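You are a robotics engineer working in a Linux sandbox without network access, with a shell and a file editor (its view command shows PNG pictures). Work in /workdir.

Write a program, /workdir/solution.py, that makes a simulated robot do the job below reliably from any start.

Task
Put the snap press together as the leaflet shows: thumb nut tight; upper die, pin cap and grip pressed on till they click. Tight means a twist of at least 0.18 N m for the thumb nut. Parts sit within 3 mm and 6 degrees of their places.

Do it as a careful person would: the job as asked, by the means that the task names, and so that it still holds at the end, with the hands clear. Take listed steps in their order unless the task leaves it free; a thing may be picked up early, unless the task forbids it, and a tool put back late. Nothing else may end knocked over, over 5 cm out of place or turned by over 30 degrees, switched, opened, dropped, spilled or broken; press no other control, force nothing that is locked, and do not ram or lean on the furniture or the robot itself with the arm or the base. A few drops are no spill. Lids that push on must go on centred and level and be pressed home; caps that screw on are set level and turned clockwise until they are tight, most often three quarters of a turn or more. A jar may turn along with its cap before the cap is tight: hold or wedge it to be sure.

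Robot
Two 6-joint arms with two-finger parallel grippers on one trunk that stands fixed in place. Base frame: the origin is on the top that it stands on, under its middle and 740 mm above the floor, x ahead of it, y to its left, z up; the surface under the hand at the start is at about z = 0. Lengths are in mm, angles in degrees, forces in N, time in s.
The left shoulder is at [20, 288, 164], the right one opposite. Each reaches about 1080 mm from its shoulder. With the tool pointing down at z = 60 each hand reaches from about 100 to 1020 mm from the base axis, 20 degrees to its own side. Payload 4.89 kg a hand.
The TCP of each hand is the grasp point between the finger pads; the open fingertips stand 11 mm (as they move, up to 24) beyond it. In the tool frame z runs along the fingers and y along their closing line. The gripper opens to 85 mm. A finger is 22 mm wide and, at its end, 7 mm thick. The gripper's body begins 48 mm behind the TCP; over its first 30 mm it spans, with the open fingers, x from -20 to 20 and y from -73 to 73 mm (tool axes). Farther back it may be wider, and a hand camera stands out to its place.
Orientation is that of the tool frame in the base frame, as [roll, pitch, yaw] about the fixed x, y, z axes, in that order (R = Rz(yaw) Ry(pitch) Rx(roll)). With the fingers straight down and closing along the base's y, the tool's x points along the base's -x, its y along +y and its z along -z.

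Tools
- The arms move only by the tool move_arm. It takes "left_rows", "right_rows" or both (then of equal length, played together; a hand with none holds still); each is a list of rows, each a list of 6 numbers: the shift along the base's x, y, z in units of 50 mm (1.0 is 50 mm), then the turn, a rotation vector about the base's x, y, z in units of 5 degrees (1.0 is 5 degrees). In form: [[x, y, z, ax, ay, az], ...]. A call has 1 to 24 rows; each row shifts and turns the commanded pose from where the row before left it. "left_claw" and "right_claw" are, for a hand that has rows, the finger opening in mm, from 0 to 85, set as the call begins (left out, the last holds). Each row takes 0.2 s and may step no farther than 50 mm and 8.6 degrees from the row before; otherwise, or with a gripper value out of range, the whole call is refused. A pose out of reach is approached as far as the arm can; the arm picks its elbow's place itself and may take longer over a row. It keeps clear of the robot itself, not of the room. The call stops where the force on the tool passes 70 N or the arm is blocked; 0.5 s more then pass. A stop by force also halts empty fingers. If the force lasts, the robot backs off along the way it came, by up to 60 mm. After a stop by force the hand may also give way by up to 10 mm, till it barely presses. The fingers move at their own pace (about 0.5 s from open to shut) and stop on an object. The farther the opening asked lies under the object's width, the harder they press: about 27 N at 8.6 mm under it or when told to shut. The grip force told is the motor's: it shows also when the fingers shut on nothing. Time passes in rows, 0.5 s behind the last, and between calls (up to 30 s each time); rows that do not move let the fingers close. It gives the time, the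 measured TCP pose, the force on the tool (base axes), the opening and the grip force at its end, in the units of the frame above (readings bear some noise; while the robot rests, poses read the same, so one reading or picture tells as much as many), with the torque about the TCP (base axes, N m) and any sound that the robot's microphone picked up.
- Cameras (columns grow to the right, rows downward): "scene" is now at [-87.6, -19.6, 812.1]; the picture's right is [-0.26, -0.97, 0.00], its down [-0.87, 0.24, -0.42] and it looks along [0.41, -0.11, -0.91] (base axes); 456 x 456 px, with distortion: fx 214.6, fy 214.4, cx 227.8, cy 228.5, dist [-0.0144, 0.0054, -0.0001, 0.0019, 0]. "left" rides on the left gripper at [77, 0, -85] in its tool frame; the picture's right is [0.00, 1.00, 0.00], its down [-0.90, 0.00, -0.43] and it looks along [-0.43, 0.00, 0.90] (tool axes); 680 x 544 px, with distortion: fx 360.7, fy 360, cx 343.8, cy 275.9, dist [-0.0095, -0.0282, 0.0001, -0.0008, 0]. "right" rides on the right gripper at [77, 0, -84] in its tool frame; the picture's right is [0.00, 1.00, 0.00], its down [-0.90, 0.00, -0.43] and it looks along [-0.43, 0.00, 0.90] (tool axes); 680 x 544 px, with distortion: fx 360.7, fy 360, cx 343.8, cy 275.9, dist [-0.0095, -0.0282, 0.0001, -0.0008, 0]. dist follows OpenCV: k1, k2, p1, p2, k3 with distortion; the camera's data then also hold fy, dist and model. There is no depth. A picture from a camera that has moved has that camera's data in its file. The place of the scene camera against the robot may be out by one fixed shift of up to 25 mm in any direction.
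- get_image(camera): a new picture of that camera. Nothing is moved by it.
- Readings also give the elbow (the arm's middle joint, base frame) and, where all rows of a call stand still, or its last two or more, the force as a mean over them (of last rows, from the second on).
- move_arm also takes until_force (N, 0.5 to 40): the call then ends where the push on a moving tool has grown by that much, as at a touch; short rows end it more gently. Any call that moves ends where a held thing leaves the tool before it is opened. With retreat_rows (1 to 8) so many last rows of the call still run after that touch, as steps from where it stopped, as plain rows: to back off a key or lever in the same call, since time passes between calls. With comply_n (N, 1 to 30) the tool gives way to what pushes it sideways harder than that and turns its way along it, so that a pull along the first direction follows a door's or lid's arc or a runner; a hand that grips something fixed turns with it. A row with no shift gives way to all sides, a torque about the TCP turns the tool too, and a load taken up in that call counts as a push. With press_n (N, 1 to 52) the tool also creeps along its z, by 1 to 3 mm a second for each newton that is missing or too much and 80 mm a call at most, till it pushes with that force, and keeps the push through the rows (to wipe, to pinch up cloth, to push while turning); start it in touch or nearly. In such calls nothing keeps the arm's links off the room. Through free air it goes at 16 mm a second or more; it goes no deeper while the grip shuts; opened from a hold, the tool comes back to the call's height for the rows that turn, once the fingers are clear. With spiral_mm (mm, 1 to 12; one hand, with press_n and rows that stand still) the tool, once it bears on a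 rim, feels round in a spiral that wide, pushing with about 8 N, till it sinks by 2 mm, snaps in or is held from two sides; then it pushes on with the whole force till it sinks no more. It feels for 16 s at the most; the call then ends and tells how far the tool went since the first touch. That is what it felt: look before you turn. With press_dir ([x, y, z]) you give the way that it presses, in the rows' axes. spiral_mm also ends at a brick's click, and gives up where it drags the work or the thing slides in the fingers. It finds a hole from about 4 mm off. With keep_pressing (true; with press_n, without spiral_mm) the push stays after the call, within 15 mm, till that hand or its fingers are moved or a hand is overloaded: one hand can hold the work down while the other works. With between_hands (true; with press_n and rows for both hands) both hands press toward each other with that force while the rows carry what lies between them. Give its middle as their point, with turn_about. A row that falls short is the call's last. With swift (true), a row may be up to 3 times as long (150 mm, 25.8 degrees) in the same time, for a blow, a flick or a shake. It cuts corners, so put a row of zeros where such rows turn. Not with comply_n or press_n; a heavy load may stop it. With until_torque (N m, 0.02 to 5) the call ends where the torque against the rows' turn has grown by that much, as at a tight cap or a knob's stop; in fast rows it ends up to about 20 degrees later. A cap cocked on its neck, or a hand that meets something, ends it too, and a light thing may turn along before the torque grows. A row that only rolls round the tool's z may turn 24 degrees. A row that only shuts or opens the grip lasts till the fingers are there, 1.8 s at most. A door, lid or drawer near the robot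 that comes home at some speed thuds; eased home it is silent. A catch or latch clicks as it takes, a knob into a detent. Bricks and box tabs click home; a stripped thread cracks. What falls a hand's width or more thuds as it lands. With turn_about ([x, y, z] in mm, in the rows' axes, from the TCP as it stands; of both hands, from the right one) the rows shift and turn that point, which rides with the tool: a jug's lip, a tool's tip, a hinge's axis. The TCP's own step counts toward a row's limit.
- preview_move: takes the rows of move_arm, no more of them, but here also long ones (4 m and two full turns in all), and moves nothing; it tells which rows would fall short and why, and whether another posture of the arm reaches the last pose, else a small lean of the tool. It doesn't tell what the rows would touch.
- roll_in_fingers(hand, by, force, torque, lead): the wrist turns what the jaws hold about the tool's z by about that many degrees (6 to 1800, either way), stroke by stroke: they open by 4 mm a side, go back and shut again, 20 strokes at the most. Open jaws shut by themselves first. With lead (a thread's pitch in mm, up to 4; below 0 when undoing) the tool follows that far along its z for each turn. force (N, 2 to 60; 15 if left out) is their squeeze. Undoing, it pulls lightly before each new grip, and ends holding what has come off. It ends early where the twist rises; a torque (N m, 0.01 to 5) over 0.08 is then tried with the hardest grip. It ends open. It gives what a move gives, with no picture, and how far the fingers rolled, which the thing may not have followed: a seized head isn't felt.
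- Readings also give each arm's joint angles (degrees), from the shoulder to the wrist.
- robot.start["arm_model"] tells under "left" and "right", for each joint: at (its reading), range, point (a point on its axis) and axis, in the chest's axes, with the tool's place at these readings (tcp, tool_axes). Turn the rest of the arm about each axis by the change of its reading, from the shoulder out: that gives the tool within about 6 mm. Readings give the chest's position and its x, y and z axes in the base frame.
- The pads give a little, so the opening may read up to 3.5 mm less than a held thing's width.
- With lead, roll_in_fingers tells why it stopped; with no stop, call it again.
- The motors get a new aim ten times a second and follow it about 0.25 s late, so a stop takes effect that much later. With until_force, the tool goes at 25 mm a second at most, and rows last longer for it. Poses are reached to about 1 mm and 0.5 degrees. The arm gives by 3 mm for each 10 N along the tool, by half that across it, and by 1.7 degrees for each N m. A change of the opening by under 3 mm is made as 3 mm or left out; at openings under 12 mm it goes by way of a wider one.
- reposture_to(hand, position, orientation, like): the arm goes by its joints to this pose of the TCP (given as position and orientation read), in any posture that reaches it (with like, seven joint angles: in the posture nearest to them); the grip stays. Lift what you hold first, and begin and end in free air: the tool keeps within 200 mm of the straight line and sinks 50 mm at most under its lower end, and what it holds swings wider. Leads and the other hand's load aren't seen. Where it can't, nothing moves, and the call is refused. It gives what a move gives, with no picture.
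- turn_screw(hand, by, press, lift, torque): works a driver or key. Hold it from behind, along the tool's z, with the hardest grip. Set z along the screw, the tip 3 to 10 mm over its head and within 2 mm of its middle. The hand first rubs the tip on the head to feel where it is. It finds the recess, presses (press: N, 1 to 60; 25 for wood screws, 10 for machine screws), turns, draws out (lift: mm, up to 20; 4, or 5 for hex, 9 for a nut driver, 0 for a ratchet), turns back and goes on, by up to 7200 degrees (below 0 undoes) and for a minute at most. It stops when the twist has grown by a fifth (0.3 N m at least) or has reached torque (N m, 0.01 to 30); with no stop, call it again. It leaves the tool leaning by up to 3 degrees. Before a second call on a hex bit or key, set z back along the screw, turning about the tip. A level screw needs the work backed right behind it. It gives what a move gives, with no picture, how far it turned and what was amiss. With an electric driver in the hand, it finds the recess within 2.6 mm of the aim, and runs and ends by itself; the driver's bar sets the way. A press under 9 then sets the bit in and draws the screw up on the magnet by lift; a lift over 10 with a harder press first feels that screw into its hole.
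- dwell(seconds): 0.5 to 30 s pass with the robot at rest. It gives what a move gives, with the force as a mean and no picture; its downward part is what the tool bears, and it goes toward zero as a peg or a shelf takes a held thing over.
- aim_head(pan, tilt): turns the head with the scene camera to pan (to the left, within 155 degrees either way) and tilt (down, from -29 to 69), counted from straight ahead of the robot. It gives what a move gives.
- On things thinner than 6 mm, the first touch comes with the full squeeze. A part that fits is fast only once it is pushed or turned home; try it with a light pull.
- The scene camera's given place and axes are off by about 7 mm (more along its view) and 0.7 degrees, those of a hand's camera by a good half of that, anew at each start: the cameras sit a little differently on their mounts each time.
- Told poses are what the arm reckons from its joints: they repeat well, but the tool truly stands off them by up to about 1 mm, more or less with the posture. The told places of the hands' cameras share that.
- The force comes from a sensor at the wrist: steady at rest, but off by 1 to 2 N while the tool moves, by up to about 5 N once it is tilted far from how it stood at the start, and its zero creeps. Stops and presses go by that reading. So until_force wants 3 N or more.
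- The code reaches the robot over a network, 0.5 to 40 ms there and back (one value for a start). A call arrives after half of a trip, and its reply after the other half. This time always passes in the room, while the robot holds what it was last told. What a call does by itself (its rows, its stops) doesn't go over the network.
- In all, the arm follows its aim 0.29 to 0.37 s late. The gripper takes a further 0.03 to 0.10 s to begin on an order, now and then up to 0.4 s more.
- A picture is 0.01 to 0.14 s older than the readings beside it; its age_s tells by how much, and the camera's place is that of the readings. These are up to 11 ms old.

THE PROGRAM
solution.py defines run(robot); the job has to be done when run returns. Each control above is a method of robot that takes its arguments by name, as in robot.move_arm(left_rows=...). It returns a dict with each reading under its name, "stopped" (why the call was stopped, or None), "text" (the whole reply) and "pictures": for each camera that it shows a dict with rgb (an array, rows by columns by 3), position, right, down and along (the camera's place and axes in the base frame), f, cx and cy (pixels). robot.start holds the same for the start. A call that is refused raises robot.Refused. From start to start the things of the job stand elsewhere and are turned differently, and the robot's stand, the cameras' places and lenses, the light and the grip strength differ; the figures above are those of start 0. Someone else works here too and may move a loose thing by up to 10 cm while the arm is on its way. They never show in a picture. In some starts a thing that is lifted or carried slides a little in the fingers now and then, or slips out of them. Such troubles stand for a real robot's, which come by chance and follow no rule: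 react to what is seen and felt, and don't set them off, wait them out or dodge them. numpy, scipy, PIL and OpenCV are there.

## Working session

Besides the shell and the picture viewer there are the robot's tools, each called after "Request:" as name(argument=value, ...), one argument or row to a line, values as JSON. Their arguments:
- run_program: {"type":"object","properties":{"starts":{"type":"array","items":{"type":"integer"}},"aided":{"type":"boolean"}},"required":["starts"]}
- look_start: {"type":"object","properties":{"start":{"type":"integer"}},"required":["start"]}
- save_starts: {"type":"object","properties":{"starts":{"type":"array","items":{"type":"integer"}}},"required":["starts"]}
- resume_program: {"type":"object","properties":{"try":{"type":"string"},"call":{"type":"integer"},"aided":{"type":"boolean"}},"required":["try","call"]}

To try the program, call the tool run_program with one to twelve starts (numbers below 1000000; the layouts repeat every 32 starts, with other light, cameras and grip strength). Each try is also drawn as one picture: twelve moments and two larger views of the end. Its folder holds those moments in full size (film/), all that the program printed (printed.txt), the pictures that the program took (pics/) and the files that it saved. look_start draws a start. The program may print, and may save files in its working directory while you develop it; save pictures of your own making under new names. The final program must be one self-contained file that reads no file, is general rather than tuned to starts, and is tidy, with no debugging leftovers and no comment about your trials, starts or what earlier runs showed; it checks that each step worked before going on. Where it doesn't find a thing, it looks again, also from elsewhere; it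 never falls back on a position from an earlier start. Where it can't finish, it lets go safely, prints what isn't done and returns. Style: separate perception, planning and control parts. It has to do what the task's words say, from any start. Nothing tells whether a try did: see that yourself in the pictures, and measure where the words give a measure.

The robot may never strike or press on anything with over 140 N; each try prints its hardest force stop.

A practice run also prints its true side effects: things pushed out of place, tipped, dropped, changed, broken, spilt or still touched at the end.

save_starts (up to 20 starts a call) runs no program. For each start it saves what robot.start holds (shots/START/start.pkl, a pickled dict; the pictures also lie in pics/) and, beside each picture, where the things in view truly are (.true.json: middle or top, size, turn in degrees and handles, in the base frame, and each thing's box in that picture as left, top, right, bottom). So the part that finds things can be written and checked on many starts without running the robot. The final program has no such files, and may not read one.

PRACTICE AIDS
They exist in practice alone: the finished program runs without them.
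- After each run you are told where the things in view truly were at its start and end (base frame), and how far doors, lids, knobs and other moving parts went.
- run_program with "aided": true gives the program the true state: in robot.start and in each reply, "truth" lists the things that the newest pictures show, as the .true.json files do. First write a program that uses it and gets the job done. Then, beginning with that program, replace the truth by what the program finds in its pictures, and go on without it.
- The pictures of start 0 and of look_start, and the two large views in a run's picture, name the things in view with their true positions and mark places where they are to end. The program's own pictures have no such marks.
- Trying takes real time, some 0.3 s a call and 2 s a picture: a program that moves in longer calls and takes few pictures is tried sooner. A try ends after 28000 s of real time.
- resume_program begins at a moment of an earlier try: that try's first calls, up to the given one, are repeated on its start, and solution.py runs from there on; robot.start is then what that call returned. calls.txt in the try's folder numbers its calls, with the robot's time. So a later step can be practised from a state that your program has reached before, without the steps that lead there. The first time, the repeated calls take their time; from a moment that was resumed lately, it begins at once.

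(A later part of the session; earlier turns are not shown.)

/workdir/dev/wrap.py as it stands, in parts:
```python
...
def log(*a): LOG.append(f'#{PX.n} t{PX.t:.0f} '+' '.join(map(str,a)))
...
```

```bash
cd /workdir; cat > dev/seg.sh <<'E'
#!/bin/bash
# seg.sh RUN START FROM TO
awk -v a=$3 -v b=$4 '/^#[0-9]+ /{n=substr($1,2)+0} n>=a && n<=b' /workdir/runs/$(printf %03d $((10#$1)))_start$2/log.txt | sed -E "s/; the commanded pose is now the measured one//; s/ +/ /g" | cut -c1-${W:-260}
E
chmod +x dev/seg.sh; W=600 dev/seg.sh 40 94 616 680; echo; W=560 dev/seg.sh 40 67 39 160
```

```text
#627 t1160 inspect [0.0, 0.52, 0.45] off [-0.13 -0.29 1.1 ] pin cap c[351.25 60.2 179.67] ax[ 1. -0. 0.01] err[-0.75 0.2 -0.33] tilt 90
#627 t1160 DONE pin cap
#627 t1160 == state pin cap done
#634 t1172 search 0.76 lever grip c[ 255.14 -347.89 18.44] ax[ 0.28 -0.96 0. ] err[ 1.14 -1.89 -0.56] tilt 90 2s
#634 t1172 plan right w23 to seat tip r5.4 h50.0 pick h123 t21 camup 2s
#638 t1181 follow 0.69 d[ 0.38 0.07 -0.14] lever grip c[ 255.52 -347.82 18.29] ax[ 0.28 -0.96 0.01] err[ 1.52 -1.82 -0.71] tilt 90
#639 t1183 [move_arm] {'until_force': 8.0} r:p[ 258.9 -352.6 38.5] F[-0.7 -0.3 3.4] T[-0.13 -0.15 -0.03] o33.6 g0.0 stop=stopped in row 7 (right hand): ASKED 
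#639 t1183 TROUBLE lever grip : the right hand touched something on its way @ ['step', 'mount', 'fetch', 'pick', 'creep'] l:[373. 142.5 183.2] h-105 t65 camup o85.2 F[ 1.7 -0.8 -0.6] r:[ 258.9 -352.6 38.5] h129 t24 camdn o33.6 F[-0.7 -0.3 3.4]
#639 t1183 == state trouble
#645 t1192 press [0.57] [330.94 28.93 0.1 -0.05 -0.01 0.07] [329.0, 30.0, 98.0]
#646 t1193 [move_arm] {'right_claw': 85.0} r:p[ 267.5 -359.2 86.2] F[-1. -0.1 1.6] T[-0.07 -0.23 -0.06] o85.2 g0.1 stop=stopped in row 3 (right hand): the arm was blocked (arm near the robot's body) {'stops so far': 1}
#646 t1193 TROUBLE lever grip : the right arm stopped in row 3 (right hand): the arm was blocked (arm near the robot's body) @ ['step', 'mount', 'fetch', 'locate', 'by_score', 'finds', 'close_ups', 'look_at', 'look_from', 'follow', 'play', 'drive'] l:[463.8 118.3 237.9] h-150 t50 camup o85.2 F[ 1.7 -0.4 -0.2] r:[ 267.5 -359.2 86.2] h129 t22 camdn o85.2 F[-1. -0.1 1.6]
#646 t1193 == state trouble
#647 t1194 [move_arm] {} l:p[463.9 118.4 237.9] F[ 1.8 -0.4 -0.1] T[ 0.03 0.12 -0.11] o85.2 g0.0 stop= {'stops so far': 1}
#648 t1196 [move_arm] {} r:p[ 267.7 -359.1 86.2] F[-0.8 -0.5 1.6] T[-0.02 -0.19 -0.06] o85.2 g0.0 stop= {'stops so far': 1}
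#649 t1197 [move_arm] {'left_claw': 85.0} l:p[466.4 118.9 239.1] F[ 1.7 -0.5 -0.4] T[ 0.05 0.16 -0.13] o85.2 g0.0 stop= {'stops so far': 1}
#650 t1198 [move_arm] {} l:p[466.5 118.9 239. ] F[ 1.8 -0.6 -0.3] T[ 0.06 0.15 -0.15] o85.2 g0.1 stop= {'stops so far': 1}
#651 t1198 press [0.57] [331.01 29.09 0.02 -0.05 -0.01 0.02] [329.0, 30.0, 98.0]
#652 t1199 [move_arm] {'right_claw': 85.0} r:p[ 267.6 -359.1 86.2] F[-0.7 -0.4 1.6] T[-0.04 -0.18 -0.06] o85.2 g0.0 stop=stopped in row 1 (right hand): the arm was blocked (arm near the robot's body) {'stops so far': 2}
#652 t1199 TROUBLE lever grip : the right arm stopped in row 1 (right hand): the arm was blocked (arm near the robot's body) @ ['step', 'mount', 'fetch', 'locate', 'by_score', 'finds', 'close_ups', 'look_at', 'look_from', 'follow', 'play', 'drive'] l:[466.5 118.9 239. ] h-150 t50 camup o85.2 F[ 1.6 -0.7 -0.2] r:[ 267.6 -359.1 86.2] h129 t22 camdn o85.2 F[-0.7 -0.4 1.6]
#652 t1199 == state trouble
#653 t1200 [move_arm] {} l:p[466.5 118.9 239.1] F[ 1.8 -0.4 -0.3] T[ 0.03 0.15 -0.12] o85.2 g0.1 stop= {'stops so far': 2}
#654 t1202 [move_arm] {} r:p[ 267.6 -359.1 86.2] F[-0.6 -0.6 1.9] T[-0.04 -0.18 -0.06] o85.2 g0.1 stop= {'stops so far': 2}
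#655 t1204 [move_arm] {} r:p[ 499.8 -400.6 399.8] F[-0.4 -0.8 0.4] T[ 0.12 -0.05 -0.01] o85.2 g0.1 stop= {'stops so far': 2}
#656 t1207 [move_arm] {'left_claw': 85.0} l:p[262.9 308.6 233.1] F[ 0.4 -0.4 0.1] T[0.05 0.03 0. ] o85.2 g0.2 stop= {'stops so far': 2}
#657 t1208 [move_arm] {} l:p[262.9 308.6 233.1] F[ 0.4 -0.4 0.1] T[ 0.05 0.02 -0.01] o85.2 g0.0 stop= {'stops so far': 2}
#659 t1211 [move_arm] {'left_claw': 85.0} l:p[330.9 260. 238.5] F[0.7 0.3 0. ] T[-0.05 0.09 0.02] o85.2 g0.0 stop= {'stops so far': 2}
#660 t1212 [move_arm] {} l:p[330.8 260. 238.3] F[0.6 0.2 0.1] T[-0.04 0.06 0.01] o85.2 g0.1 stop= {'stops so far': 2}
#662 t1216 [move_arm] {'left_claw': 85.0} l:p[322.7 31.6 275.4] F[0.4 0.2 0.1] T[-0.03 0.03 -0.02] o85.2 g0.0 stop= {'stops so far': 2}
#663 t1217 [move_arm] {} l:p[322.8 31.9 275.4] F[ 0.4 0.3 -0.2] T[-0.03 0.03 -0.02] o85.2 g0.1 stop= {'stops so far': 2}
#665 t1219 [move_arm] {'left_claw': 85.0} l:p[317.1 107.3 235.4] F[ 0.9 -1.4 0.3] T[ 0.22 0.04 -0.04] o85.2 g0.1 stop= {'stops so far': 2}
#666 t1220 [move_arm] {} l:p[317.2 107.3 235.3] F[ 1. -1.1 0.5] T[ 0.19 0.06 -0.06] o85.2 g0.1 stop= {'stops so far': 2}
#668 t1222 [move_arm] {'left_claw': 85.0} l:p[362.6 55.5 251.6] F[ 0.9 -0.4 0. ] T[ 0.05 0.12 -0.04] o85.2 g0.1 stop= {'stops so far': 2}
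#669 t1223 [move_arm] {} l:p[362.6 55.7 251.4] F[ 1.3 -0.3 -0.2] T[ 0.03 0.16 -0.05] o85.2 g0.1 stop= {'stops so far': 2}
#671 t1228 [move_arm] {} l:p[500. 458.7 400.2] F[ 0.7 -0.6 0.2] T[0.07 0.05 0.02] o85.2 g0.0 stop= {'stops so far': 2}
#672 t1230 [move_arm] {'right_claw': 85.0} r:p[ 262.1 -251. 233.9] F[ 0.6 0.1 -0.2] T[0.02 0.13 0.01] o85.2 g0.1 stop= {'stops so far': 2}
#673 t1231 [move_arm] {} r:p[ 262. -251.2 233.7] F[ 0.4 0.4 -0.5] T[-0.02 0.06 -0.01] o85.2 g0.1 stop= {'stops so far': 2}
#675 t1234 [move_arm] {'right_claw': 85.0} r:p[ 331.1 -202.2 239.2] F[-0.2 -0.3 0.6] T[0.07 0.01 0.01] o85.2 g0.1 stop= {'stops so far': 2}
#676 t1235 [move_arm] {} r:p[ 331. -202.3 239.3] F[-0.1 -0.4 0.6] T[0.08 0.02 0. ] o85.2 g0.0 stop= {'stops so far': 2}
#678 t1238 [move_arm] {'right_claw': 85.0} r:p[323.2 26.5 275.8] F[-0.1 -0.5 1.1] T[0.09 0.01 0. ] o85.2 g0.0 stop= {'stops so far': 2}
#679 t1239 [move_arm] {} r:p[323.4 26.4 276.1] F[ 0. -0.7 1.2] T[0.12 0.02 0. ] o85.2 g0.0 stop= {'stops so far': 2}

#40 t53 calib 0.59 press c[329.92 41.36 106.65] ax[-0. -0. 1.] err[-0.08 11.36 8.65] tilt 0 [ 2.08 2.55 1.85 0.39 0.31 -0.37] [ 4.15 0.57 -3.62 0.05 -0.35 0.17]
#40 t53 search 0.70 leaflet c[ 546.2 -215.33 131.41] ax[0. 0. 1.] err[-22.8 0.67 -1.59] tilt 0 5s
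#40 t53 search 0.71 small board c[330.86 276.08 14.85] ax[0. 0. 1.] err[ 0.86 1.08 -0.15] tilt 0 8s
#40 t53 search 0.64 lever board c[ 331.93 -255.32 14.85] ax[-0. -0. 1.] err[-0.07 0.68 -0.15] tilt 0 11s
#40 t53 search 0.50 edge guide c[480.4 349.85 6.73] ax[-0.13 0. 0.99] err[111.4 596.85 -17.27] tilt 25 20s
#40 t53 search 0.67 lever grip c[ 373.46 -365.46 19.09] ax[-0.84 0.54 0.06] err[0.46 1.54 0.09] tilt 87 15s
#40 t53 search 0.69 guide bushing c[219.6 359.47 18.5 ] ax[ 0. -0. 1.] err[ 0.6 0.47 -0.5 ] tilt 0 6s
#40 t53 search 0.72 thumb nut c[333.43 262.81 16.14] ax[ 0. -0. 1.] err[0.43 0.81 0.14] tilt 0 10s
#40 t53 search 0.66 pin cap c[ 270.89 -241.89 16. ] ax[-0. -0. 1.] err[0.89 1.11 1. ] tilt 0 10s
#40 t53 search 0.64 return spring c[345.4 197.76 21.02] ax[-0. -0. 1.] err[0.4 0.76 0.02] tilt 0 4s
#40 t53 == state survey
#46 t90 search 0.40 edge guide c[481.42 348.76 2.08] ax[-0.29 0. 0.96] err[112.42 595.76 -21.92] tilt 25 4s
#52 t100 search 0.39 edge guide c[481.36 348.67 2.19] ax[-0.29 0. 0.96] err[112.36 595.67 -21.81] tilt 25 4s
#52 t100 search 0.26 edge guide c[493.18 369.5 37.55] ax[ 0.85 0.48 -0.21] err[124.18 616.5 13.55] tilt 25 20s
#58 t130 search 0.28 edge guide c[491.52 369.54 39.85] ax[ 0.85 0.5 -0.16] err[122.52 616.54 15.85] tilt 25 8s
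#74 t160 search 0.47 edge guide c[482.18 350.48 2.56] ax[0.04 0. 1. ] err[113.18 597.48 -21.44] tilt 25 13s
#80 t180 search 0.44 edge guide c[481.21 351.03 -1.7 ] ax[-0.01 0. 1. ] err[112.21 598.03 -25.7 ] tilt 25 4s
#86 t190 search 0.43 edge guide c[481.57 349.34 0.31] ax[-0.13 0. 0.99] err[112.57 596.34 -23.69] tilt 25 4s
#92 t200 search 0.49 edge guide c[ 478.94 -632.21 17.1 ] ax[-0.08 -0.61 -0.79] err[ 109.94 -385.21 -6.9 ] tilt 25 6s
#99 t213 search 0.51 edge guide c[ 479.34 -633.9 14.97] ax[-0.11 -0.59 -0.8 ] err[ 110.34 -386.9 -9.03] tilt 25 5s
#105 t226 search 0.25 edge guide c[353.08 557.84 3.96] ax[-0.15 -0.01 0.99] err[-15.92 804.84 -20.04] tilt 25 7s
#123 t256 search 0.47 edge guide c[480.83 349.95 5.49] ax[-0.08 0. 1. ] err[111.83 596.95 -18.51] tilt 25 15s
#129 t278 search 0.42 edge guide c[481.51 348.98 0.95] ax[-0.18 0. 0.98] err[112.51 595.98 -23.05] tilt 25 3s
#135 t287 search 0.41 edge guide c[481.63 348.66 1.52] ax[-0.19 0. 0.98] err[112.63 595.66 -22.48] tilt 25 4s
#141 t298 search 0.29 edge guide c[344.64 554.71 8.2 ] ax[-0.15 0.11 0.98] err[-24.36 801.71 -15.8 ] tilt 25 3s
#141 t298 plan none 39s
#141 t298 TROUBLE edge guide : there is no way to take the edge guide @ ['step', 'mount', 'fetch', 'next_move'] l:[344.3 552.4 129.2] h-76 t10 camdn o85.3 F[ 0.4 1.1 -0.5] r:[361.7 2.8 251.6] h140 t20 camdn o85.3 F[ 0.6 -0.4 0.1]
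#141 t298 == state trouble
#147 t337 press [0.65] [329.26 30.46 0.44 0.04 -0.01 -0.03] [330.0, 30.0, 98.0]
#151 t347 [move_arm] {'right_claw': 85.0} r:p[ 461.6 -594.8 110.7] F[0. 0.9 0.3] T[-0.11 -0.02 0. ] o85.3 g0.0 stop=stopped in row 9 (right hand): the arm was blocked (forearm on something outside) {'the right forearm leant on something, up to 22 N': '', 'stops so far': 1}
#151 t347 TROUBLE edge guide : the right arm stopped in row 9 (right hand): the arm was blocked (forearm on something outside) @ ['step', 'mount', 'fetch', 'locate', 'by_score', 'finds', 'close_ups', 'look_at', 'look_from', 'follow', 'play', 'drive'] l:[347.9 108.9 299. ] h-105 t20 camdn o85.3 F[0.9 1.4 0. ] r:[ 461.6 -594.8 110.7] h-80 t13 camup o85.3 F[0. 0.9 0.3]
#151 t347 == state trouble
#152 t348 [move_arm] {} l:p[347.9 109. 299. ] F[ 1.1 0.9 -0.1] T[-0.15 0.15 -0.03] o85.3 g0.0 stop= {'the right forearm leant on something, up to 22 N': '', 'stops so far': 1}
#153 t349 [move_arm] {} r:p[ 461.4 -593.6 110.5] F[0.3 0.1 0.8] T[ 0.01 0.02 -0.01] o85.3 g0.1 stop= {'the right forearm leant on something, up to 21 N': '', 'stops so far': 1}
#154 t351 [move_arm] {'left_claw': 85.0} l:p[347.9 109.9 298.9] F[ 1.1 1.3 -0.1] T[-0.2 0.15 -0.01] o85.3 g0.1 stop= {'the right forearm leant on something, up to 20 N': '', 'stops so far': 1}
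#155 t352 [move_arm] {} l:p[347.8 109.9 298.9] F[ 1.7 1.2 -0.2] T[-0.18 0.23 -0.05] o85.3 g0.0 stop= {'the right forearm leant on something, up to 20 N': '', 'stops so far': 1}
#156 t352 press [0.68] [329.52 30.34 0.45 0.04 -0.01 -0. ] [330.0, 30.0, 98.0]
#157 t354 [move_arm] {'right_claw': 85.0} r:p[ 462. -579.1 109.1] F[-0.5 -0.6 0.8] T[ 0.1 -0.09 0.02] o85.3 g0.1 stop=stopped in row 2 (right hand): the arm was blocked (forearm on something outside) {'the right forearm leant on something, up to 81 N': '', 'hardest press of base, trunk or arm so far': '74 N', 'stops so far': 2}
#157 t354 TROUBLE edge guide : the right arm stopped in row 2 (right hand): the arm was blocked (forearm on something outside) @ ['step', 'mount', 'fetch', 'locate', 'by_score', 'finds', 'close_ups', 'look_at', 'look_from', 'follow', 'play', 'drive'] l:[347.9 109.9 298.9] h-105 t20 camdn o85.3 F[ 1.2 1.2 -0.2] r:[ 462. -579.1 109.1] h-76 t11 camup o85.3 F[-0.5 -0.6 0.8]
#157 t354 == state trouble
#158 t355 [move_arm] {} l:p[347.9 109.9 298.9] F[ 1.3 1.6 -0.1] T[-0.24 0.17 -0.03] o85.3 g0.0 stop= {'hardest press of base, trunk or arm so far': '74 N', 'stops so far': 2}
#159 t356 [move_arm] {} r:p[ 461.9 -578.7 109. ] F[-0.2 -0.6 1.1] T[ 0.1 -0.06 0.01] o85.3 g0.1 stop= {'hardest press of base, trunk or arm so far': '74 N', 'stops so far': 2}
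#160 t359 [move_arm] {} r:p[ 500.2 -399.9 400.2] F[-0.5 0.1 -0.2] T[-0.01 -0.1 -0.01] o85.3 g0.1 stop= {'hardest press of base, trunk or arm so far': '74 N', 'stops so far': 2}
```

```bash
cd /workdir; W=420 dev/seg.sh 40 92 39 70; echo; W=300 dev/seg.sh 40 75 39 85
```

```text
#40 t52 calib 0.55 press c[330.41 -8.78 106.65] ax[ 0. -0. 1.] err[ 0.41 11.22 8.65] tilt 0 [ 2.1 3.54 -0.97 -0.69 -0.07 -0.42] [ 1.65 -2.26 -8.22 -0.29 0.29 -0.05]
#40 t52 search 0.70 leaflet c[ 591.95 -178.6 131.41] ax[ 0. -0. 1.] err[-22.05 1.4 -1.59] tilt 0 5s
#40 t52 search 0.71 small board c[327.66 231.67 14.85] ax[ 0. -0. 1.] err[ 0.66 1.67 -0.15] tilt 0 9s
#40 t52 search 0.57 lever board c[ 341.9 -294.91 14.85] ax[-0. 0. 1.] err[ 1.9 0.09 -0.15] tilt 0 11s
#40 t52 search 0.71 edge guide c[ 342.27 -300.57 18.39] ax[-0.02 0. 1. ] err[ 2.27 -0.57 -10.61] tilt 0 16s
#40 t52 search 0.57 lever grip c[ 254.17 -445.56 11.77] ax[-0.8 0.61 0.01] err[ 2.17 -0.56 -0.23] tilt 89 12s
#40 t52 search 0.60 guide bushing c[342.18 213.72 26.89] ax[-0. -0. 1.] err[ 1.18 1.72 -0.11] tilt 0 8s
#40 t52 search 0.63 thumb nut c[255.55 320.65 11.84] ax[0.21 0.55 0.81] err[0.55 1.65 1.84] tilt 33 9s
#40 t52 search 0.63 pin cap c[ 296.78 -340.9 13.66] ax[ 0. -0. 1.] err[ 1.78 0.1 -1.34] tilt 0 5s
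#40 t52 search 0.54 return spring c[428.87 134.38 9.78] ax[ 0.11 -0.99 0.05] err[ 0.87 1.38 -0.22] tilt 90 4s
#40 t52 == state survey
#46 t89 search 0.75 edge guide c[ 339.95 -299.89 19.84] ax[-0.03 -0. 1. ] err[-0.05 0.11 -9.16] tilt 0 4s
#46 t89 plan right w29.7 to seat tip r8.2 h61.6 pick h-85 t20 camdn 3s
#50 t103 follow 0.57 d[ 1.92 -0.74 0.89] edge guide c[ 341.88 -300.64 20.73] ax[-0.03 -0. 1. ] err[ 1.88 -0.64 -8.27] tilt 0
#53 t106 follow 0.63 d[ 0.25 -0.02 0.17] edge guide c[ 342.12 -300.66 20.9 ] ax[-0.02 -0. 1. ] err[ 2.12 -0.66 -8.1 ] tilt 0
#57 t112 picked edge guide opening 30.0 cpu 0s
#57 t112 == state picked edge guide
#69 t144 press [0.15, 0.62, 0.63] [330.01 -19.28 -0.03 0.03 0.01 0.07] [330.0, -20.0, 98.0]
#69 t144 slid search 9s [ 9.57 -0.62 4.79 2.56 36.14 -2.08]
#69 t144 gauge 0.35 h-178 t20 camdn views 3 d[36.53 -0.58 38.67] r[ 2.59 36.12 -2.09] slack [0. 0. 0.] [0.07 0.69 0.42] [ 0.21 -0.68 0.66] edge guide c[346.9 -16.86 7.12] ax[-0.58 -0.07 0.81] err[ 21.9 7.14 -51.88] tilt 4 | host [0. 0. 0.]
#69 t144 TROUBLE edge guide : the edge guide can't be lined up as it is held @ ['step', 'mount', 'line_up'] l:[261.1 -0.6 155.8] h-15 t45 camdn o85.2 F[ 1.8 0. -0.2] r:[400.8 -15.8 70.5] h-178 t20 camdn o31.9 F[ 0.3 -6.9 0.1]
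#69 t144 == state trouble

#40 t54 calib 0.62 press c[329.91 -58.12 106.65] ax[ 0. -0. 1.] err[-0.09 11.88 8.65] tilt 0 [-0.35 -1.01 3.29 0. 0.36 0.13] [ 0.74 3.43 -5.18 0.04 -0.04 -0.24]
#40 t54 search 0.69 leaflet c[ 546.9 -266.21 131.41] ax[0. 0. 1.] err[-24.1 0.79 -1.59] tilt 0 5s
#40 t54 search 0.74 small board c[329.34 175.99 14.85] ax[0. 0. 1.] err[-0.66 0.99 -0.15] tilt 0 10s
#40 t54 search 0.65 lever board c[ 343.37 -351.13 14.85] ax[ 0. -0. 1.] err[-0.63 1.87 -0.15] tilt 0 11s
#40 t54 search 0.56 edge guide c[ 374.89 -364.49 17.8 ] ax[ 0.69 -0.02 0.72] err[-4.11 1.51 -7.2 ] tilt 31 20s
#40 t54 search 0.72 lever grip c[ 308.93 -322.31 19.09] ax[-0.14 0.99 0. ] err[-0.07 0.69 -0.91] tilt 89 13s
#40 t54 search 0.68 guide bushing c[258.77 280.63 19.24] ax[-0. -0. 1.] err[-0.23 0.63 0.24] tilt 0 7s
#40 t54 search 0.75 thumb nut c[238.88 171.62 15.56] ax[-0. -0. 1.] err[-0.12 0.62 -0.44] tilt 0 9s
#40 t54 search 0.71 pin cap c[ 263.73 -380.59 14.21] ax[ 0. -0. 1.] err[-0.27 1.41 -0.79] tilt 0 6s
#40 t54 search 0.69 return spring c[419.31 68.1 12.91] ax[ 0. -0. 1.] err[-0.69 1.1 -0.09] tilt 0 4s
#40 t54 == state survey
#46 t91 search 0.67 edge guide c[ 374.54 -364.36 17.76] ax[ 0.51 -0.01 0.86] err[-4.46 1.64 -7.24] tilt 31 4s
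#46 t91 plan right w28.1 to small board[298.12 181.09 16.93] tip r7.6 h69.8 pick h-156 t1 camdn 36s
#49 t128 follow 0.55 d[ 0.57 -0.06 -0.55] edge guide c[ 375.11 -364.42 17.21] ax[ 0.51 -0.01 0.86] err[-3.89 1.58 -7.79] tilt 31
#55 t136 follow 0.44 d[ 0.12 -0.25 -0.03] edge guide c[ 375.24 -364.67 17.18] ax[ 0.51 -0.01 0.86] err[-3.76 1.33 -7.82] tilt 31
#62 t146 TROUBLE edge guide : the edge guide didn't come with the fingers @ ['step', 'mount', 'fetch', 'pick'] l:[500.3 359.6 399.5] h-90 t0 camup o85.2 F[ 0.5 -0.3 0.1] r:[ 377.3 -290.2 83.7] h-167 t1 camdn o36.0 F[-0.2 -0.1 -1. ]
#62 t146 == state trouble
#67 t152 press [0.65] [330.19 -69.4 0.33 0.05 0.01 0.05] [330.0, -70.0, 98.0]
#73 t158 search 0.80 edge guide c[ 373.39 -364.38 22.65] ax[ 1. -0.01 -0.03] err[-7.61 1.62 -0.35] tilt 90 7s
#73 t158 plan none 22s
#73 t158 TROUBLE edge guide : there is no way to take the edge guide @ ['step', 'mount', 'fetch', 'next_move'] l:[311.9 10. 299.1] h-75 t20 camdn o85.2 F[-1. -0.9 0. ] r:[ 375. -457.6 92.4] h90 t40 camup o85.2 F[ 0.2 -0.1 -0.2]
#73 t158 == state trouble
#78 t191 press [0.66] [330.22 -69.35 0.39 0.05 0.01 0.07] [330.0, -70.0, 98.0]
#84 t197 search 0.71 edge guide c[ 373.56 -363.67 21.7 ] ax[ 1. -0.01 -0.02] err[-7.44 2.33 -1.3 ] tilt 90 7s
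#84 t197 plan none 36s
#84 t197 plan none 24s
#84 t197 TROUBLE edge guide : there is no way to take the edge guide @ ['step', 'mount', 'fetch', 'next_move', 'next_move'] l:[311.9 10. 299.1] h-75 t20 camdn o85.2 F[-0.9 -1. -0.4] r:[ 365.5 -335.9 139.4] h-76 t25 camdn o85.2 F[-0.6 -0.2 -1.1]
#84 t197 == state trouble
```

View /workdir/runs/040_start92/tiles0.jpg

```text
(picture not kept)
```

```bash
cd /workdir; python3 -c "
from PIL import Image
a=Image.open('runs/040_start75/tiles0.jpg').crop((0,0,1800,600)); a.save('/tmp/a.jpg')"; sed -n '54,63p' runs/040_start75/calls.txt; W=300 dev/seg.sh 40 76 39 110;  W=300 dev/seg.sh 40 64 39 118
```

```text
54 135.6 s move_arm
55 135.6 s get_image
56 136.6 s move_arm
57 138.1 s move_arm
58 139.5 s move_arm
59 140.9 s move_arm
60 142.1 s move_arm
61 143.2 s move_arm
62 145.8 s move_arm
63 147.1 s move_arm
#40 t54 calib 0.53 press c[330.1 40.18 106.65] ax[-0. -0. 1.] err[ 0.1 10.18 8.65] tilt 0 [-0.66 -2.87 -1.53 0.05 -0.26 0. ] [-3.25 -0.66 -3.82 -0.19 -0.31 -0.06]
#40 t54 search 0.67 leaflet c[ 562.9 -165.87 131.41] ax[-0. 0. 1.] err[-25.1 3.13 -1.59] tilt 0 5s
#40 t54 search 0.66 small board c[331.14 275.14 14.85] ax[ 0. -0. 1.] err[ 1.14 0.14 -0.15] tilt 0 9s
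#40 t54 search 0.63 lever board c[ 340.22 -246.3 14.85] ax[0. 0. 1.] err[ 0.22 -1.3 -0.15] tilt 0 10s
#40 t54 search 0.68 edge guide c[ 312.75 -192.22 20.47] ax[-0.63 0.11 0.77] err[ 4.75 -2.22 -4.53] tilt 37 18s
#40 t54 search 0.61 lever grip c[ 251.41 -396.67 12.33] ax[1. 0.05 0.01] err[ 0.41 -1.67 0.33] tilt 89 12s
#40 t54 search 0.58 guide bushing c[303.45 390.91 19.73] ax[ 0. -0. 1.] err[ 0.45 -0.09 0.73] tilt 0 9s
#40 t54 search 0.60 thumb nut c[249.9 270.5 16.34] ax[-0. -0. 1.] err[ 0.9 -0.5 0.34] tilt 0 7s
#40 t54 search 0.65 pin cap c[ 301.87 -379.38 7.23] ax[ 0. -0. 1.] err[ 0.87 -1.38 0.23] tilt 0 5s
#40 t54 search 0.63 return spring c[434.92 172.57 13.3 ] ax[ 0. -0. 1.] err[0.92 0.57 0.3 ] tilt 0 4s
#40 t54 == state survey
#46 t90 search 0.80 edge guide c[ 313.18 -191.53 18.48] ax[-0.61 0.1 0.78] err[ 5.18 -1.53 -6.52] tilt 37 4s
#46 t90 plan right w4 to lever board[ 275.05 -247.09 16.93] tip r0.1 h37.5 pick h-40 t43 camdn 45s
#47 t121 TROUBLE edge guide : the right arm finds no free way @ ['step', 'mount', 'fetch', 'pick', 'travel', 'travel'] l:[499.5 459.4 399.3] h90 t0 camdn o85.1 F[-0.1 0.3 0.3] r:[ 207. -163.7 70.6] h-15 t55 camup o85.1 F[ 1.3 0.7 -1.6]
#47 t121 == state trouble
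#52 t129 press [0.57] [330.13 29.43 0.33 0.02 -0. 0.2 ] [330.0, 30.0, 98.0]
#58 t137 search 0.76 edge guide c[ 312.79 -191.76 19.21] ax[-0.59 0.1 0.8 ] err[ 4.79 -1.76 -5.79] tilt 37 6s
#58 t137 plan right w29.7 to seat tip r2.2 h81.9 pick h-10 t37 camup 9s
#62 t162 follow 0.64 d[ 0.38 -0.44 0.33] edge guide c[ 313.16 -192.21 19.54] ax[-0.59 0.1 0.8 ] err[ 5.16 -2.21 -5.46] tilt 37
#65 t166 follow 0.62 d[ 0.21 0.09 -0.15] edge guide c[ 313.38 -192.12 19.39] ax[-0.6 0.1 0.8] err[ 5.38 -2.12 -5.61] tilt 37
#68 t170 picked edge guide opening 30.1 cpu 1s
#68 t170 == state picked edge guide
#81 t198 press [0.49, 0.52, 0.47] [329.91 29.53 0.47 -0. 0.05 0.47] [330.0, 30.0, 98.0]
#81 t198 gauge 0.61 h0 t1 camdn views 3 d[ 1.08 -1.18 -0.4 ] r[ 0.54 -0.07 0.31] slack [0. 0. 0.] [ 0.17 -0.52 1.33] [ 0.72 -0.77 0.6 ] edge guide c[324.6 32.65 57.69] ax[-0.01 0.01 1. ] err[-0.4 -0.35 -8.31] tilt 1 | host [0. 0. 0.]
#85 t206 [move_arm] {'until_force': 6} r:p[249. 34.3 55.2] F[ 0.4 -0.3 0.4] T[0.05 0.11 0.01] o30.1 g21.5 stop=stopped in row 11 (right hand): ASKED 
#85 t206 slide left -0.01 F[ 0.4 -0.3 0.4] off [-0. -0.4 -0.01 -0.03 -0.05 -0.17]
#91 t211 inspect [0.6, 0.55] off [ 0.53 -0.24 -0.24] edge guide c[325.33 34.25 32.66] ax[ 0. -0. 1.] err[ 0.33 -0.75 -8.34] tilt 0
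#91 t211 DONE edge guide
#91 t211 == state edge guide done
#97 t222 search 0.74 thumb nut c[247.93 270.44 15.35] ax[-0. -0. 1.] err[-1.07 -0.56 -0.65] tilt 0 2s
#97 t222 plan left w28 to seat tip r2.9 h5.6 pick h150 t20 camup 6s
#101 t238 follow 0.41 d[ 1.32 -0.2 0.35] thumb nut c[249.25 270.23 15.7 ] ax[-0. 0. 1.] err[ 0.25 -0.77 -0.3 ] tilt 0
#105 t243 follow 0.43 d[ 0.2 -0.33 0.51] thumb nut c[249.45 269.9 16.21] ax[-0. 0. 1.] err[ 0.45 -1.1 0.21] tilt 0
#41 t58 calib 0.58 press c[ 329.69 -110.21 106.65] ax[ 0. -0. 1.] err[-0.31 9.79 8.65] tilt 0 [ 2.01 -2.07 4.18 -0.05 0.25 0.18] [-4. -1.26 3.28 -0.11 -0.04 0.44]
#41 t58 search 0.69 leaflet c[ 545.2 -359.05 131.41] ax[0. 0. 1.] err[-25.8 -2.05 -1.59] tilt 0 4s
#41 t58 search 0.70 small board c[345.07 119.98 14.85] ax[0. 0. 1.] err[ 0.07 -1.02 -0.15] tilt 0 9s
#41 t58 search 0.59 lever board c[ 332.82 -400.06 14.85] ax[ 0. -0. 1.] err[-2.18 -2.06 -0.15] tilt 0 13s
#41 t58 search 0.62 edge guide c[ 305.35 -358.29 18.54] ax[-0.56 0.02 0.83] err[ 3.35 -1.29 -7.46] tilt 38 19s
#41 t58 search 0.67 lever grip c[ 275.91 -503.73 20.7 ] ax[-0.05 1. 0.07] err[-2.09 -0.73 1.7 ] tilt 87 15s
#41 t58 search 0.65 guide bushing c[332.02 199.22 26.95] ax[-0. -0. 1.] err[ 0.02 -1.78 -0.05] tilt 0 8s
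#41 t58 search 0.62 thumb nut c[216.56 119.21 11.32] ax[ 0. 0. -1.] err[ 0.56 -0.79 3.32] tilt 0 10s
#41 t58 search 0.64 pin cap c[ 258.73 -421.89 14.63] ax[-0. -0. 1.] err[-2.27 -1.89 -0.37] tilt 0 8s
#41 t58 search 0.53 return spring c[428.55 15.42 11.2 ] ax[ 0.06 0.99 -0.13] err[-0.45 -1.58 1.2 ] tilt 90 5s
#41 t58 == state survey
#47 t94 search 0.70 edge guide c[ 306.25 -357.75 19.14] ax[-0.63 0.04 0.78] err[ 4.25 -0.75 -6.86] tilt 38 5s
#47 t94 plan none 36s
#47 t94 TROUBLE edge guide : there is no way to take the edge guide @ ['step', 'mount', 'fetch', 'next_move'] l:[499.2 312.5 400.1] h27 t0 camdn o85.3 F[ 0. -0.6 -0.4] r:[ 259. -276.8 94.5] h-60 t40 camup o85.3 F[ 1. 2.6 -2.6]
#47 t94 == state trouble
#52 t131 press [0.6] [ 329.58 -121.1 0.12 0.01 -0.01 -0.32] [330.0, -120.0, 98.0]
#59 t141 search 0.62 edge guide c[ 305.09 -357.77 19.37] ax[-0.65 0.03 0.76] err[ 3.09 -0.77 -6.63] tilt 38 8s
#59 t141 plan right w28.1 to press[ 418.11 -606.69 8.98] tip r5.7 h67.5 pick h-66 t22 camup 36s
#63 t178 follow 0.51 d[ 1. -0.81 -0.08] edge guide c[ 306.1 -358.59 19.29] ax[-0.65 0.04 0.76] err[ 4.1 -1.59 -6.71] tilt 38
#66 t181 follow 0.49 d[ 0.24 -0.35 -0.17] edge guide c[ 306.33 -358.93 19.12] ax[-0.65 0.04 0.76] err[ 4.33 -1.93 -6.88] tilt 38
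#72 t190 picked edge guide opening 29.6 cpu 1s
#72 t190 == state picked edge guide
#75 t198 slide left -1.80 F[ 0.8 1.9 -1.6] off [ 0.21 0.11 -1.8 -0.11 0.11 -0.02]
#83 t210 search 0.59 edge guide c[ 414.4 -601.7 5.09] ax[0.04 0.03 1. ] err[-2.6 -1.7 -5.91] tilt 0 9s
#83 t210 plan right w4 to seat tip r8.0 h36.1 pick h104 t9 camup 10s
#86 t231 follow 0.70 d[ 0.18 0.16 -2.35] edge guide c[ 414.58 -601.54 2.74] ax[0.02 0. 1. ] err[-2.42 -1.54 -8.26] tilt 0
#91 t237 follow 0.62 d[ 0.17 -0.16 -0.99] edge guide c[ 414.75 -601.7 1.75] ax[0.02 0. 1. ] err[-2.25 -1.7 -9.25] tilt 0
#94 t241 picked edge guide opening 4.0 cpu 0s
#94 t241 == state picked edge guide
#104 t260 press [0.43, 0.57, 0.5] [ 327.76 -121.69 0.61 0.02 -0.06 -0.56] [330.0, -120.0, 98.0]
#104 t260 gauge 0.57 h178 t10 camup views 3 d[ 3.51 -1.14 -0.66] r[ 0.4 -0.35 -0.75] slack [0. 0. 0.] [-1.89 0.57 0.39] [-1.04 -0.04 -1.47] edge guide c[ 321.69 -116.49 58.33] ax[-0. -0. 1.] err[-2.31 -0.49 -7.67] tilt 0 | host [0. 0. 0.]
#108 t268 [move_arm] {'until_force': 6} r:p[ 371.1 -129.5 71.4] F[ 0. 1.6 -1. ] T[ 0.15 -0.03 0.01] o4.0 g32.5 stop=stopped in row 9 (right hand): ASKED 
#108 t268 slide left 10.23 F[ 0. 1.6 -1. ] off [ 0.11 0.32 10.23 0.12 0.2 0.19]
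#109 t271 [move_arm] {'press_n': 8, 'press_dir': [0.0011067871491130456, 0.00033272867588876717, -0.9999993321566528], 'spiral_mm': 3} r:p[ 371.5 -128.6 61.8] F[0.2 0.2 0.5] T[0.07 0. 0.03] o4.0 g33.3 stop=stopped in row 2 (right hand): it sank and bears again, or is held from two sides {'the right 
#109 t271 ["right joints allow a turn about the tool's z of: [150.0, -190.0]", 'the right tool went since the first touch: [0.1, 0.9, -9.2]', 'stopped in row 2 (right hand): it sank and bears again, or is held from two sides']
#110 t272 [move_arm] {'until_force': 6} r:p[ 371.5 -128.5 61.8] F[-0.1 -0.2 0.4] T[ 0.05 -0.03 0.04] o4.0 g33.3 stop=stopped in row 2 (right hand): ASKED 
#110 t272 slide left 0.55 F[-0.1 -0.2 0.4] off [-0. 0.1 0.55 -0. 0. -0. ]
#112 t275 [move_arm] {'until_force': 8.0} r:p[ 371.7 -134. 65.4] F[0. 1.2 0.6] T[0.09 0.04 0. ] o12.0 g0.6 stop=stopped in row 4 (right hand): ASKED 
#118 t281 inspect [0.61, 0.62] off [ 0.39 -1.08 -0.23] edge guide c[ 323.06 -117.73 32.81] ax[0. 0.01 1. ] err[-1.94 -1.73 -8.19] tilt 0
#118 t281 DONE edge guide
#118 t281 == state edge guide done
```

View /tmp/a.jpg

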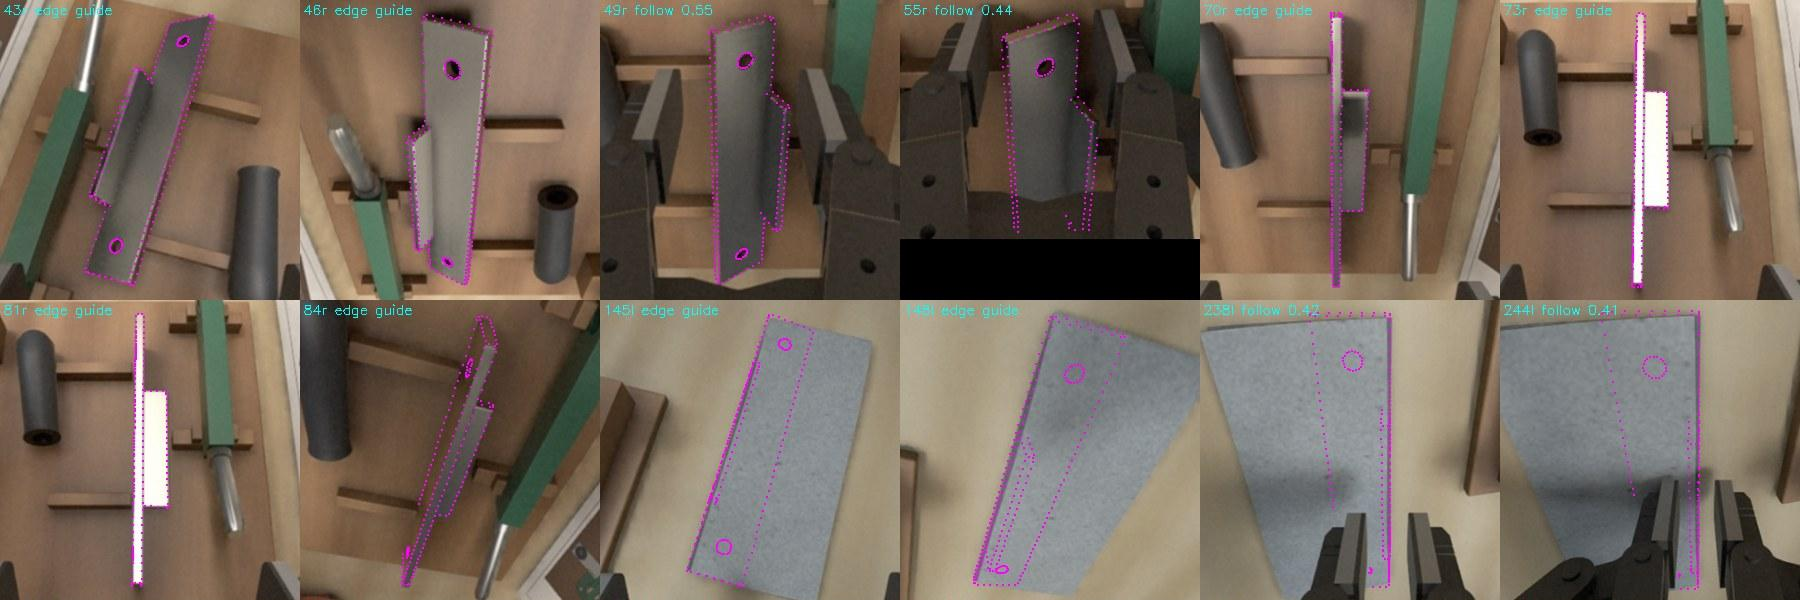

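```bash
cd /workdir; W=330 dev/seg.sh 40 87 585 690 | grep -v "== state"; echo; W=330 dev/seg.sh 40 82 560 620| grep -v "== state"
```

```text
#587 t1224 follow 0.58 d[-0.01 0.13 0.49] press lever c[ 413. -200.82 28.26] ax[-0.01 0. 1. ] err[ -1. 24.18 -11.74] tilt 65
#592 t1231 picked press lever opening 14.1 cpu 0s
#603 t1245 press [0.39, 0.59, 0.67] [329.13 30.46 -0.49 -0.02 0.02 -0.36] [329.0, 30.0, 98.0]
#603 t1245 slid search 2s [-0.54 0.06 6.68 -0.26 -1.74 0.01]
#603 t1245 gauge 0.61 h127 t0 camdn views 3 d[-0.54 0.12 6.52] r[-0.43 -1.77 0. ] slack [0. 0. 0.] [ 0.97 -1.24 1.11] [ 0.75 -0.6 0.55] press lever c[328.47 14.53 205.78] ax[ 0.01 -0.04 1. ] err[ -0.53 25.53 -11.22] tilt 67 | host [0. 0. 0.]
#614 t1261 press [0.26, 0.64, 0.59] [330.54 30.76 -0.39 -0.02 0.01 -0.3 ] [329.0, 30.0, 98.0]
#614 t1261 slid search 2s [ 0.17 0.06 0.43 -0.04 -0.12 -0.23]
#614 t1261 gauge 0.48 h-65 t2 camup views 3 d[0.19 0.11 0.42] r[-0.04 -0.04 -0.25] slack [0. 0. 0.] [ 0.55 -0.9 -0.07] [-0.55 -0.61 0.29] press lever c[328.77 15.48 211.15] ax[-0.01 0. 1. ] err[ -0.23 24.48 -12.85] tilt 65 | host [0. 0. 0.]
#616 t1266 [move_arm] {'until_force': 6} r:p[330.8 8.5 228.4] F[ 0.7 0.2 -1.6] T[-0.03 0.05 0. ] o14.1 g42.0 stop=stopped in row 6 (right hand): ASKED 
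#616 t1266 slide left 24.61 F[ 0.7 0.2 -1.6] off [ 0.26 0.48 24.61 0.08 0.07 0.05]
#620 t1273 [move_arm] {'until_force': 6} r:p[331.9 8.3 228.3] F[ 0.1 0.6 -1.6] T[-0.02 -0.02 0.02] o14.1 g42.2 stop=stopped in row 6 (right hand): ASKED 
#620 t1273 slide left 24.51 F[ 0.1 0.6 -1.6] off [ 0.46 0.29 24.51 0.08 0.07 0.05]
#623 t1277 [move_arm] {'until_force': 6} r:p[329.5 8.3 228.2] F[-0.2 0.8 -1.7] T[-0.07 -0.04 0.01] o14.1 g41.7 stop=stopped in row 6 (right hand): ASKED 
#623 t1277 slide left 24.60 F[-0.2 0.8 -1.7] off [-0.19 0.36 24.6 0.28 -0.03 0.16]
#625 t1280 [move_arm] {'until_force': 6} r:p[332.8 8.2 228.4] F[ 0.1 0.7 -1.3] T[-0.03 -0.01 0.01] o14.1 g41.8 stop=stopped in row 6 (right hand): ASKED 
#625 t1280 slide left 24.52 F[ 0.1 0.7 -1.3] off [ 0.87 0.15 24.52 -0.02 -0.03 -0.34]
#629 t1286 [move_arm] {'until_force': 6} r:p[329.3 8.3 228.1] F[ 0.5 0.6 -1.2] T[-0.02 0.04 0. ] o14.1 g41.4 stop=stopped in row 6 (right hand): ASKED 
#629 t1286 slide left 24.22 F[ 0.5 0.6 -1.2] off [ 0.51 0.23 24.22 -0.02 -0.03 0.16]
#630 t1288 TROUBLE press lever : the press lever doesn't go in @ ['step', 'mount', 'insert_lever'] l:[328.6 100.1 222.7] h-90 t60 camup o85.1 F[-0.2 -3.3 1.2] r:[329.1 8.2 234.9] h-75 t2 camup o14.1 F[-0.1 0.4 -2.7]
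#636 t1295 press [0.6] [330.74 30.85 -0.42 -0.01 0.01 -0.45] [329.0, 30.0, 98.0]
#646 t1306 press [0.28, 0.63, 0.59] [331.47 30.8 -0.41 -0.02 0.01 -0.34] [329.0, 30.0, 98.0]
#646 t1306 gauge 0.46 h-75 t2 camup views 3 d[-0.16 -0.17 0.3 ] r[-0.18 -0.38 -0.01] slack [0. 0. 0.] [ 0.15 -0.82 -0.81] [-1.5 -0.39 0.44] press lever c[330.1 16.88 211.04] ax[ 0. -0. 1.] err[ 0.1 24.88 -12.96] tilt 65 | host [0. 0. 0.]
#648 t1311 [move_arm] {'until_force': 6} r:p[331.1 8.2 228.2] F[ 0.1 0.4 -1.8] T[-0.01 -0.01 0. ] o14.1 g41.6 stop=stopped in row 6 (right hand): ASKED 
#648 t1311 slide left 24.34 F[ 0.1 0.4 -1.8] off [-0.28 0.25 24.34 0.36 0.15 0.19]
#650 t1314 [move_arm] {'until_force': 6} r:p[332.1 8.3 228.7] F[ 0.2 0.2 -2.2] T[-0.02 0.04 0.01] o14.1 g42.2 stop=stopped in row 5 (right hand): ASKED 
#650 t1314 slide left 24.38 F[ 0.2 0.2 -2.2] off [ 0.47 0.13 24.38 -0.15 -0.35 -0.29]
#654 t1320 [move_arm] {'until_force': 6} r:p[330.5 7.9 228.3] F[ 0.1 0.2 -1.9] T[0.01 0.01 0.01] o14.1 g41.9 stop=stopped in row 6 (right hand): ASKED 
#654 t1320 slide left 24.35 F[ 0.1 0.2 -1.9] off [-0.04 -0.1 24.35 0.26 0.05 0.3 ]
#656 t1324 [move_arm] {'until_force': 6} r:p[333.4 7.9 228.2] F[ 0.2 0.5 -2.1] T[-0.04 0.01 0. ] o14.1 g41.3 stop=stopped in row 6 (right hand): ASKED 
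#656 t1324 slide left 24.25 F[ 0.2 0.5 -2.1] off [ 0.62 -0.09 24.25 0.26 0.05 -0.2 ]
#658 t1327 [move_arm] {'until_force': 6} r:p[329.1 8.2 228.4] F[ 0.3 0.7 -1.1] T[ 0.02 0.01 -0.01] o14.1 g42.0 stop=stopped in row 6 (right hand): ASKED 
#658 t1327 slide left 24.08 F[ 0.3 0.7 -1.1] off [-0.08 0.02 24.08 -0.14 0.05 -0.2 ]
#659 t1328 TROUBLE press lever : the press lever doesn't go in @ ['step', 'mount', 'insert_lever'] l:[330. 101.3 222.6] h-90 t60 camup o85.1 F[-0.7 -3.5 0.9] r:[328.9 8.2 235. ] h-79 t2 camup o14.1 F[-0.3 0.7 -2.9]
#665 t1335 press [0.61] [330.75 30.94 -0.37 -0.01 0.01 -0.46] [329.0, 30.0, 98.0]
#668 t1346 slide left -2.64 F[ 0.1 1. -2.4] off [-0.16 -0.72 -2.64 0.15 -0.26 0.2 ]
#677 t1360 search 0.55 press lever c[260.43 274.47 16.82] ax[0.05 0.02 1. ] err[-24.57 -1.53 -13.18] tilt 65 2s
#684 t1371 search 0.57 press lever c[261.53 275.08 15.1 ] ax[-0.01 -0.02 1. ] err[-23.47 -0.92 -14.9 ] tilt 65 2s
#684 t1371 plan left w13.8 to small board[229.77 242.86 19.3 ] tip r3.0 h84.3 pick h177 t9 camup 12s
#685 t1385 TROUBLE press lever : the right arm finds no free way @ ['step', 'mount', 'fetch', 'pick', 'travel', 'park', 'travel'] l:[369.8 245.5 137.2] h165 t40 camup o85.1 F[-0.4 -0.1 -1. ] r:[263.7 273. 79.9] h22 t2 camup o22.4 F[0. 0.3 0.2]
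#687 t1388 TROUBLE : the right arm finds no free way @ ['review', 'look_round', 'sweep', 'park', 'travel'] l:[369.8 245.5 137.3] h165 t40 camup o85.1 F[-0.6 0. -1.2] r:[263.7 272.9 79.7] h22 t2 camup o22.4 F[0. 0.2 0.2]

#569 t1058 press [0.39, 0.68, 0.57] [328.32 29.2 0.08 -0.06 -0.01 -0.18] [329.0, 29.0, 98.0]
#569 t1058 gauge 0.64 h-78 t1 camup views 3 d[0.05 0.31 0.04] r[-0.17 0. 0.41] slack [0. 0. 0.] [-0.2 -0.94 0.41] [-0.61 -0.31 0.09] press lever c[329.16 14.01 211.17] ax[0. 0. 1.] err[ -0.84 25.01 -11.83] tilt 65 | host [0. 0. 0.]
#574 t1066 [move_arm] {'until_force': 6} r:p[328.9 6.6 221.8] F[ 0.7 0.1 -3.2] T[0. 0.12 0. ] o14.1 g22.7 stop=stopped in row 5 (right hand): ASKED 
#574 t1066 slide left 25.24 F[ 0.7 0.1 -3.2] off [ 0.64 0.34 25.24 0.26 -0.22 -0.23]
#578 t1071 [move_arm] {'until_force': 6} r:p[329.7 6.9 221.6] F[ 1. 0.2 -3.4] T[-0.02 0.12 -0.01] o14.1 g22.8 stop=stopped in row 5 (right hand): ASKED 
#578 t1071 slide left 24.95 F[ 1. 0.2 -3.4] off [ 0.14 0.61 24.94 0.16 -0.12 0.16]
#581 t1076 [move_arm] {'until_force': 6} r:p[327.6 6.6 221.8] F[ 0.7 0.1 -3. ] T[ 0.01 0.05 -0.01] o14.1 g22.7 stop=stopped in row 5 (right hand): ASKED 
#581 t1076 slide left 24.77 F[ 0.7 0.1 -3. ] off [ 0.13 0.19 24.77 -0.24 0.18 -0.24]
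#584 t1080 [move_arm] {'until_force': 6} r:p[330.4 6.1 221.8] F[ 1.1 0.3 -2.8] T[-0.02 0.14 0. ] o14.1 g22.8 stop=stopped in row 5 (right hand): ASKED 
#584 t1080 slide left 24.87 F[ 1.1 0.3 -2.8] off [-0.12 -0.27 24.87 -0.14 -0.22 0.27]
#588 t1086 [move_arm] {'until_force': 6} r:p[326.5 6.7 221.4] F[ 0.7 -0.1 -2.7] T[0.04 0.11 0. ] o14.1 g22.6 stop=stopped in row 5 (right hand): ASKED 
#588 t1086 slide left 24.47 F[ 0.7 -0.1 -2.7] off [ 0.04 0.32 24.47 -0.14 -0.22 -0.23]
#589 t1087 TROUBLE press lever : the press lever doesn't go in @ ['step', 'mount', 'insert_lever'] l:[328.8 65.7 279.3] h-89 t60 camdn o85.1 F[-0.9 -2. -1.8] r:[326.4 6.7 227.9] h-45 t1 camup o14.1 F[ 0.7 0.6 -3.4]
#596 t1099 press [0.67] [329.28 28.69 0.07 -0.04 0.01 -0.24] [329.0, 29.0, 98.0]
#608 t1117 press [0.34, 0.68, 0.59] [328.5 29.09 -0.01 -0.06 -0.01 -0.18] [329.0, 29.0, 98.0]
#608 t1117 gauge 0.65 h-78 t1 camup views 3 d[ 0.06 -0.2 0.08] r[-0.19 -0.98 0.06] slack [0. 0. 0.] [-0.37 -0.95 0.21] [-0.51 -0.46 0.25] press lever c[328.93 13.66 211.59] ax[ 0. -0.01 1. ] err[ -1.07 24.66 -11.41] tilt 66 | host [0. 0. 0.]
#610 t1122 slide left -0.70 F[0.4 0.5 1.9] off [-0.1 0.17 -0.7 0.14 0.17 0.31]
#616 t1128 inspect [0.51, 0.58] off [ 0.43 -0.07 -0.64] press lever c[328.85 14.22 179.96] ax[ 0. -0.01 1. ] err[ -0.15 25.22 -12.04] tilt 65
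#616 t1128 DONE press lever
```

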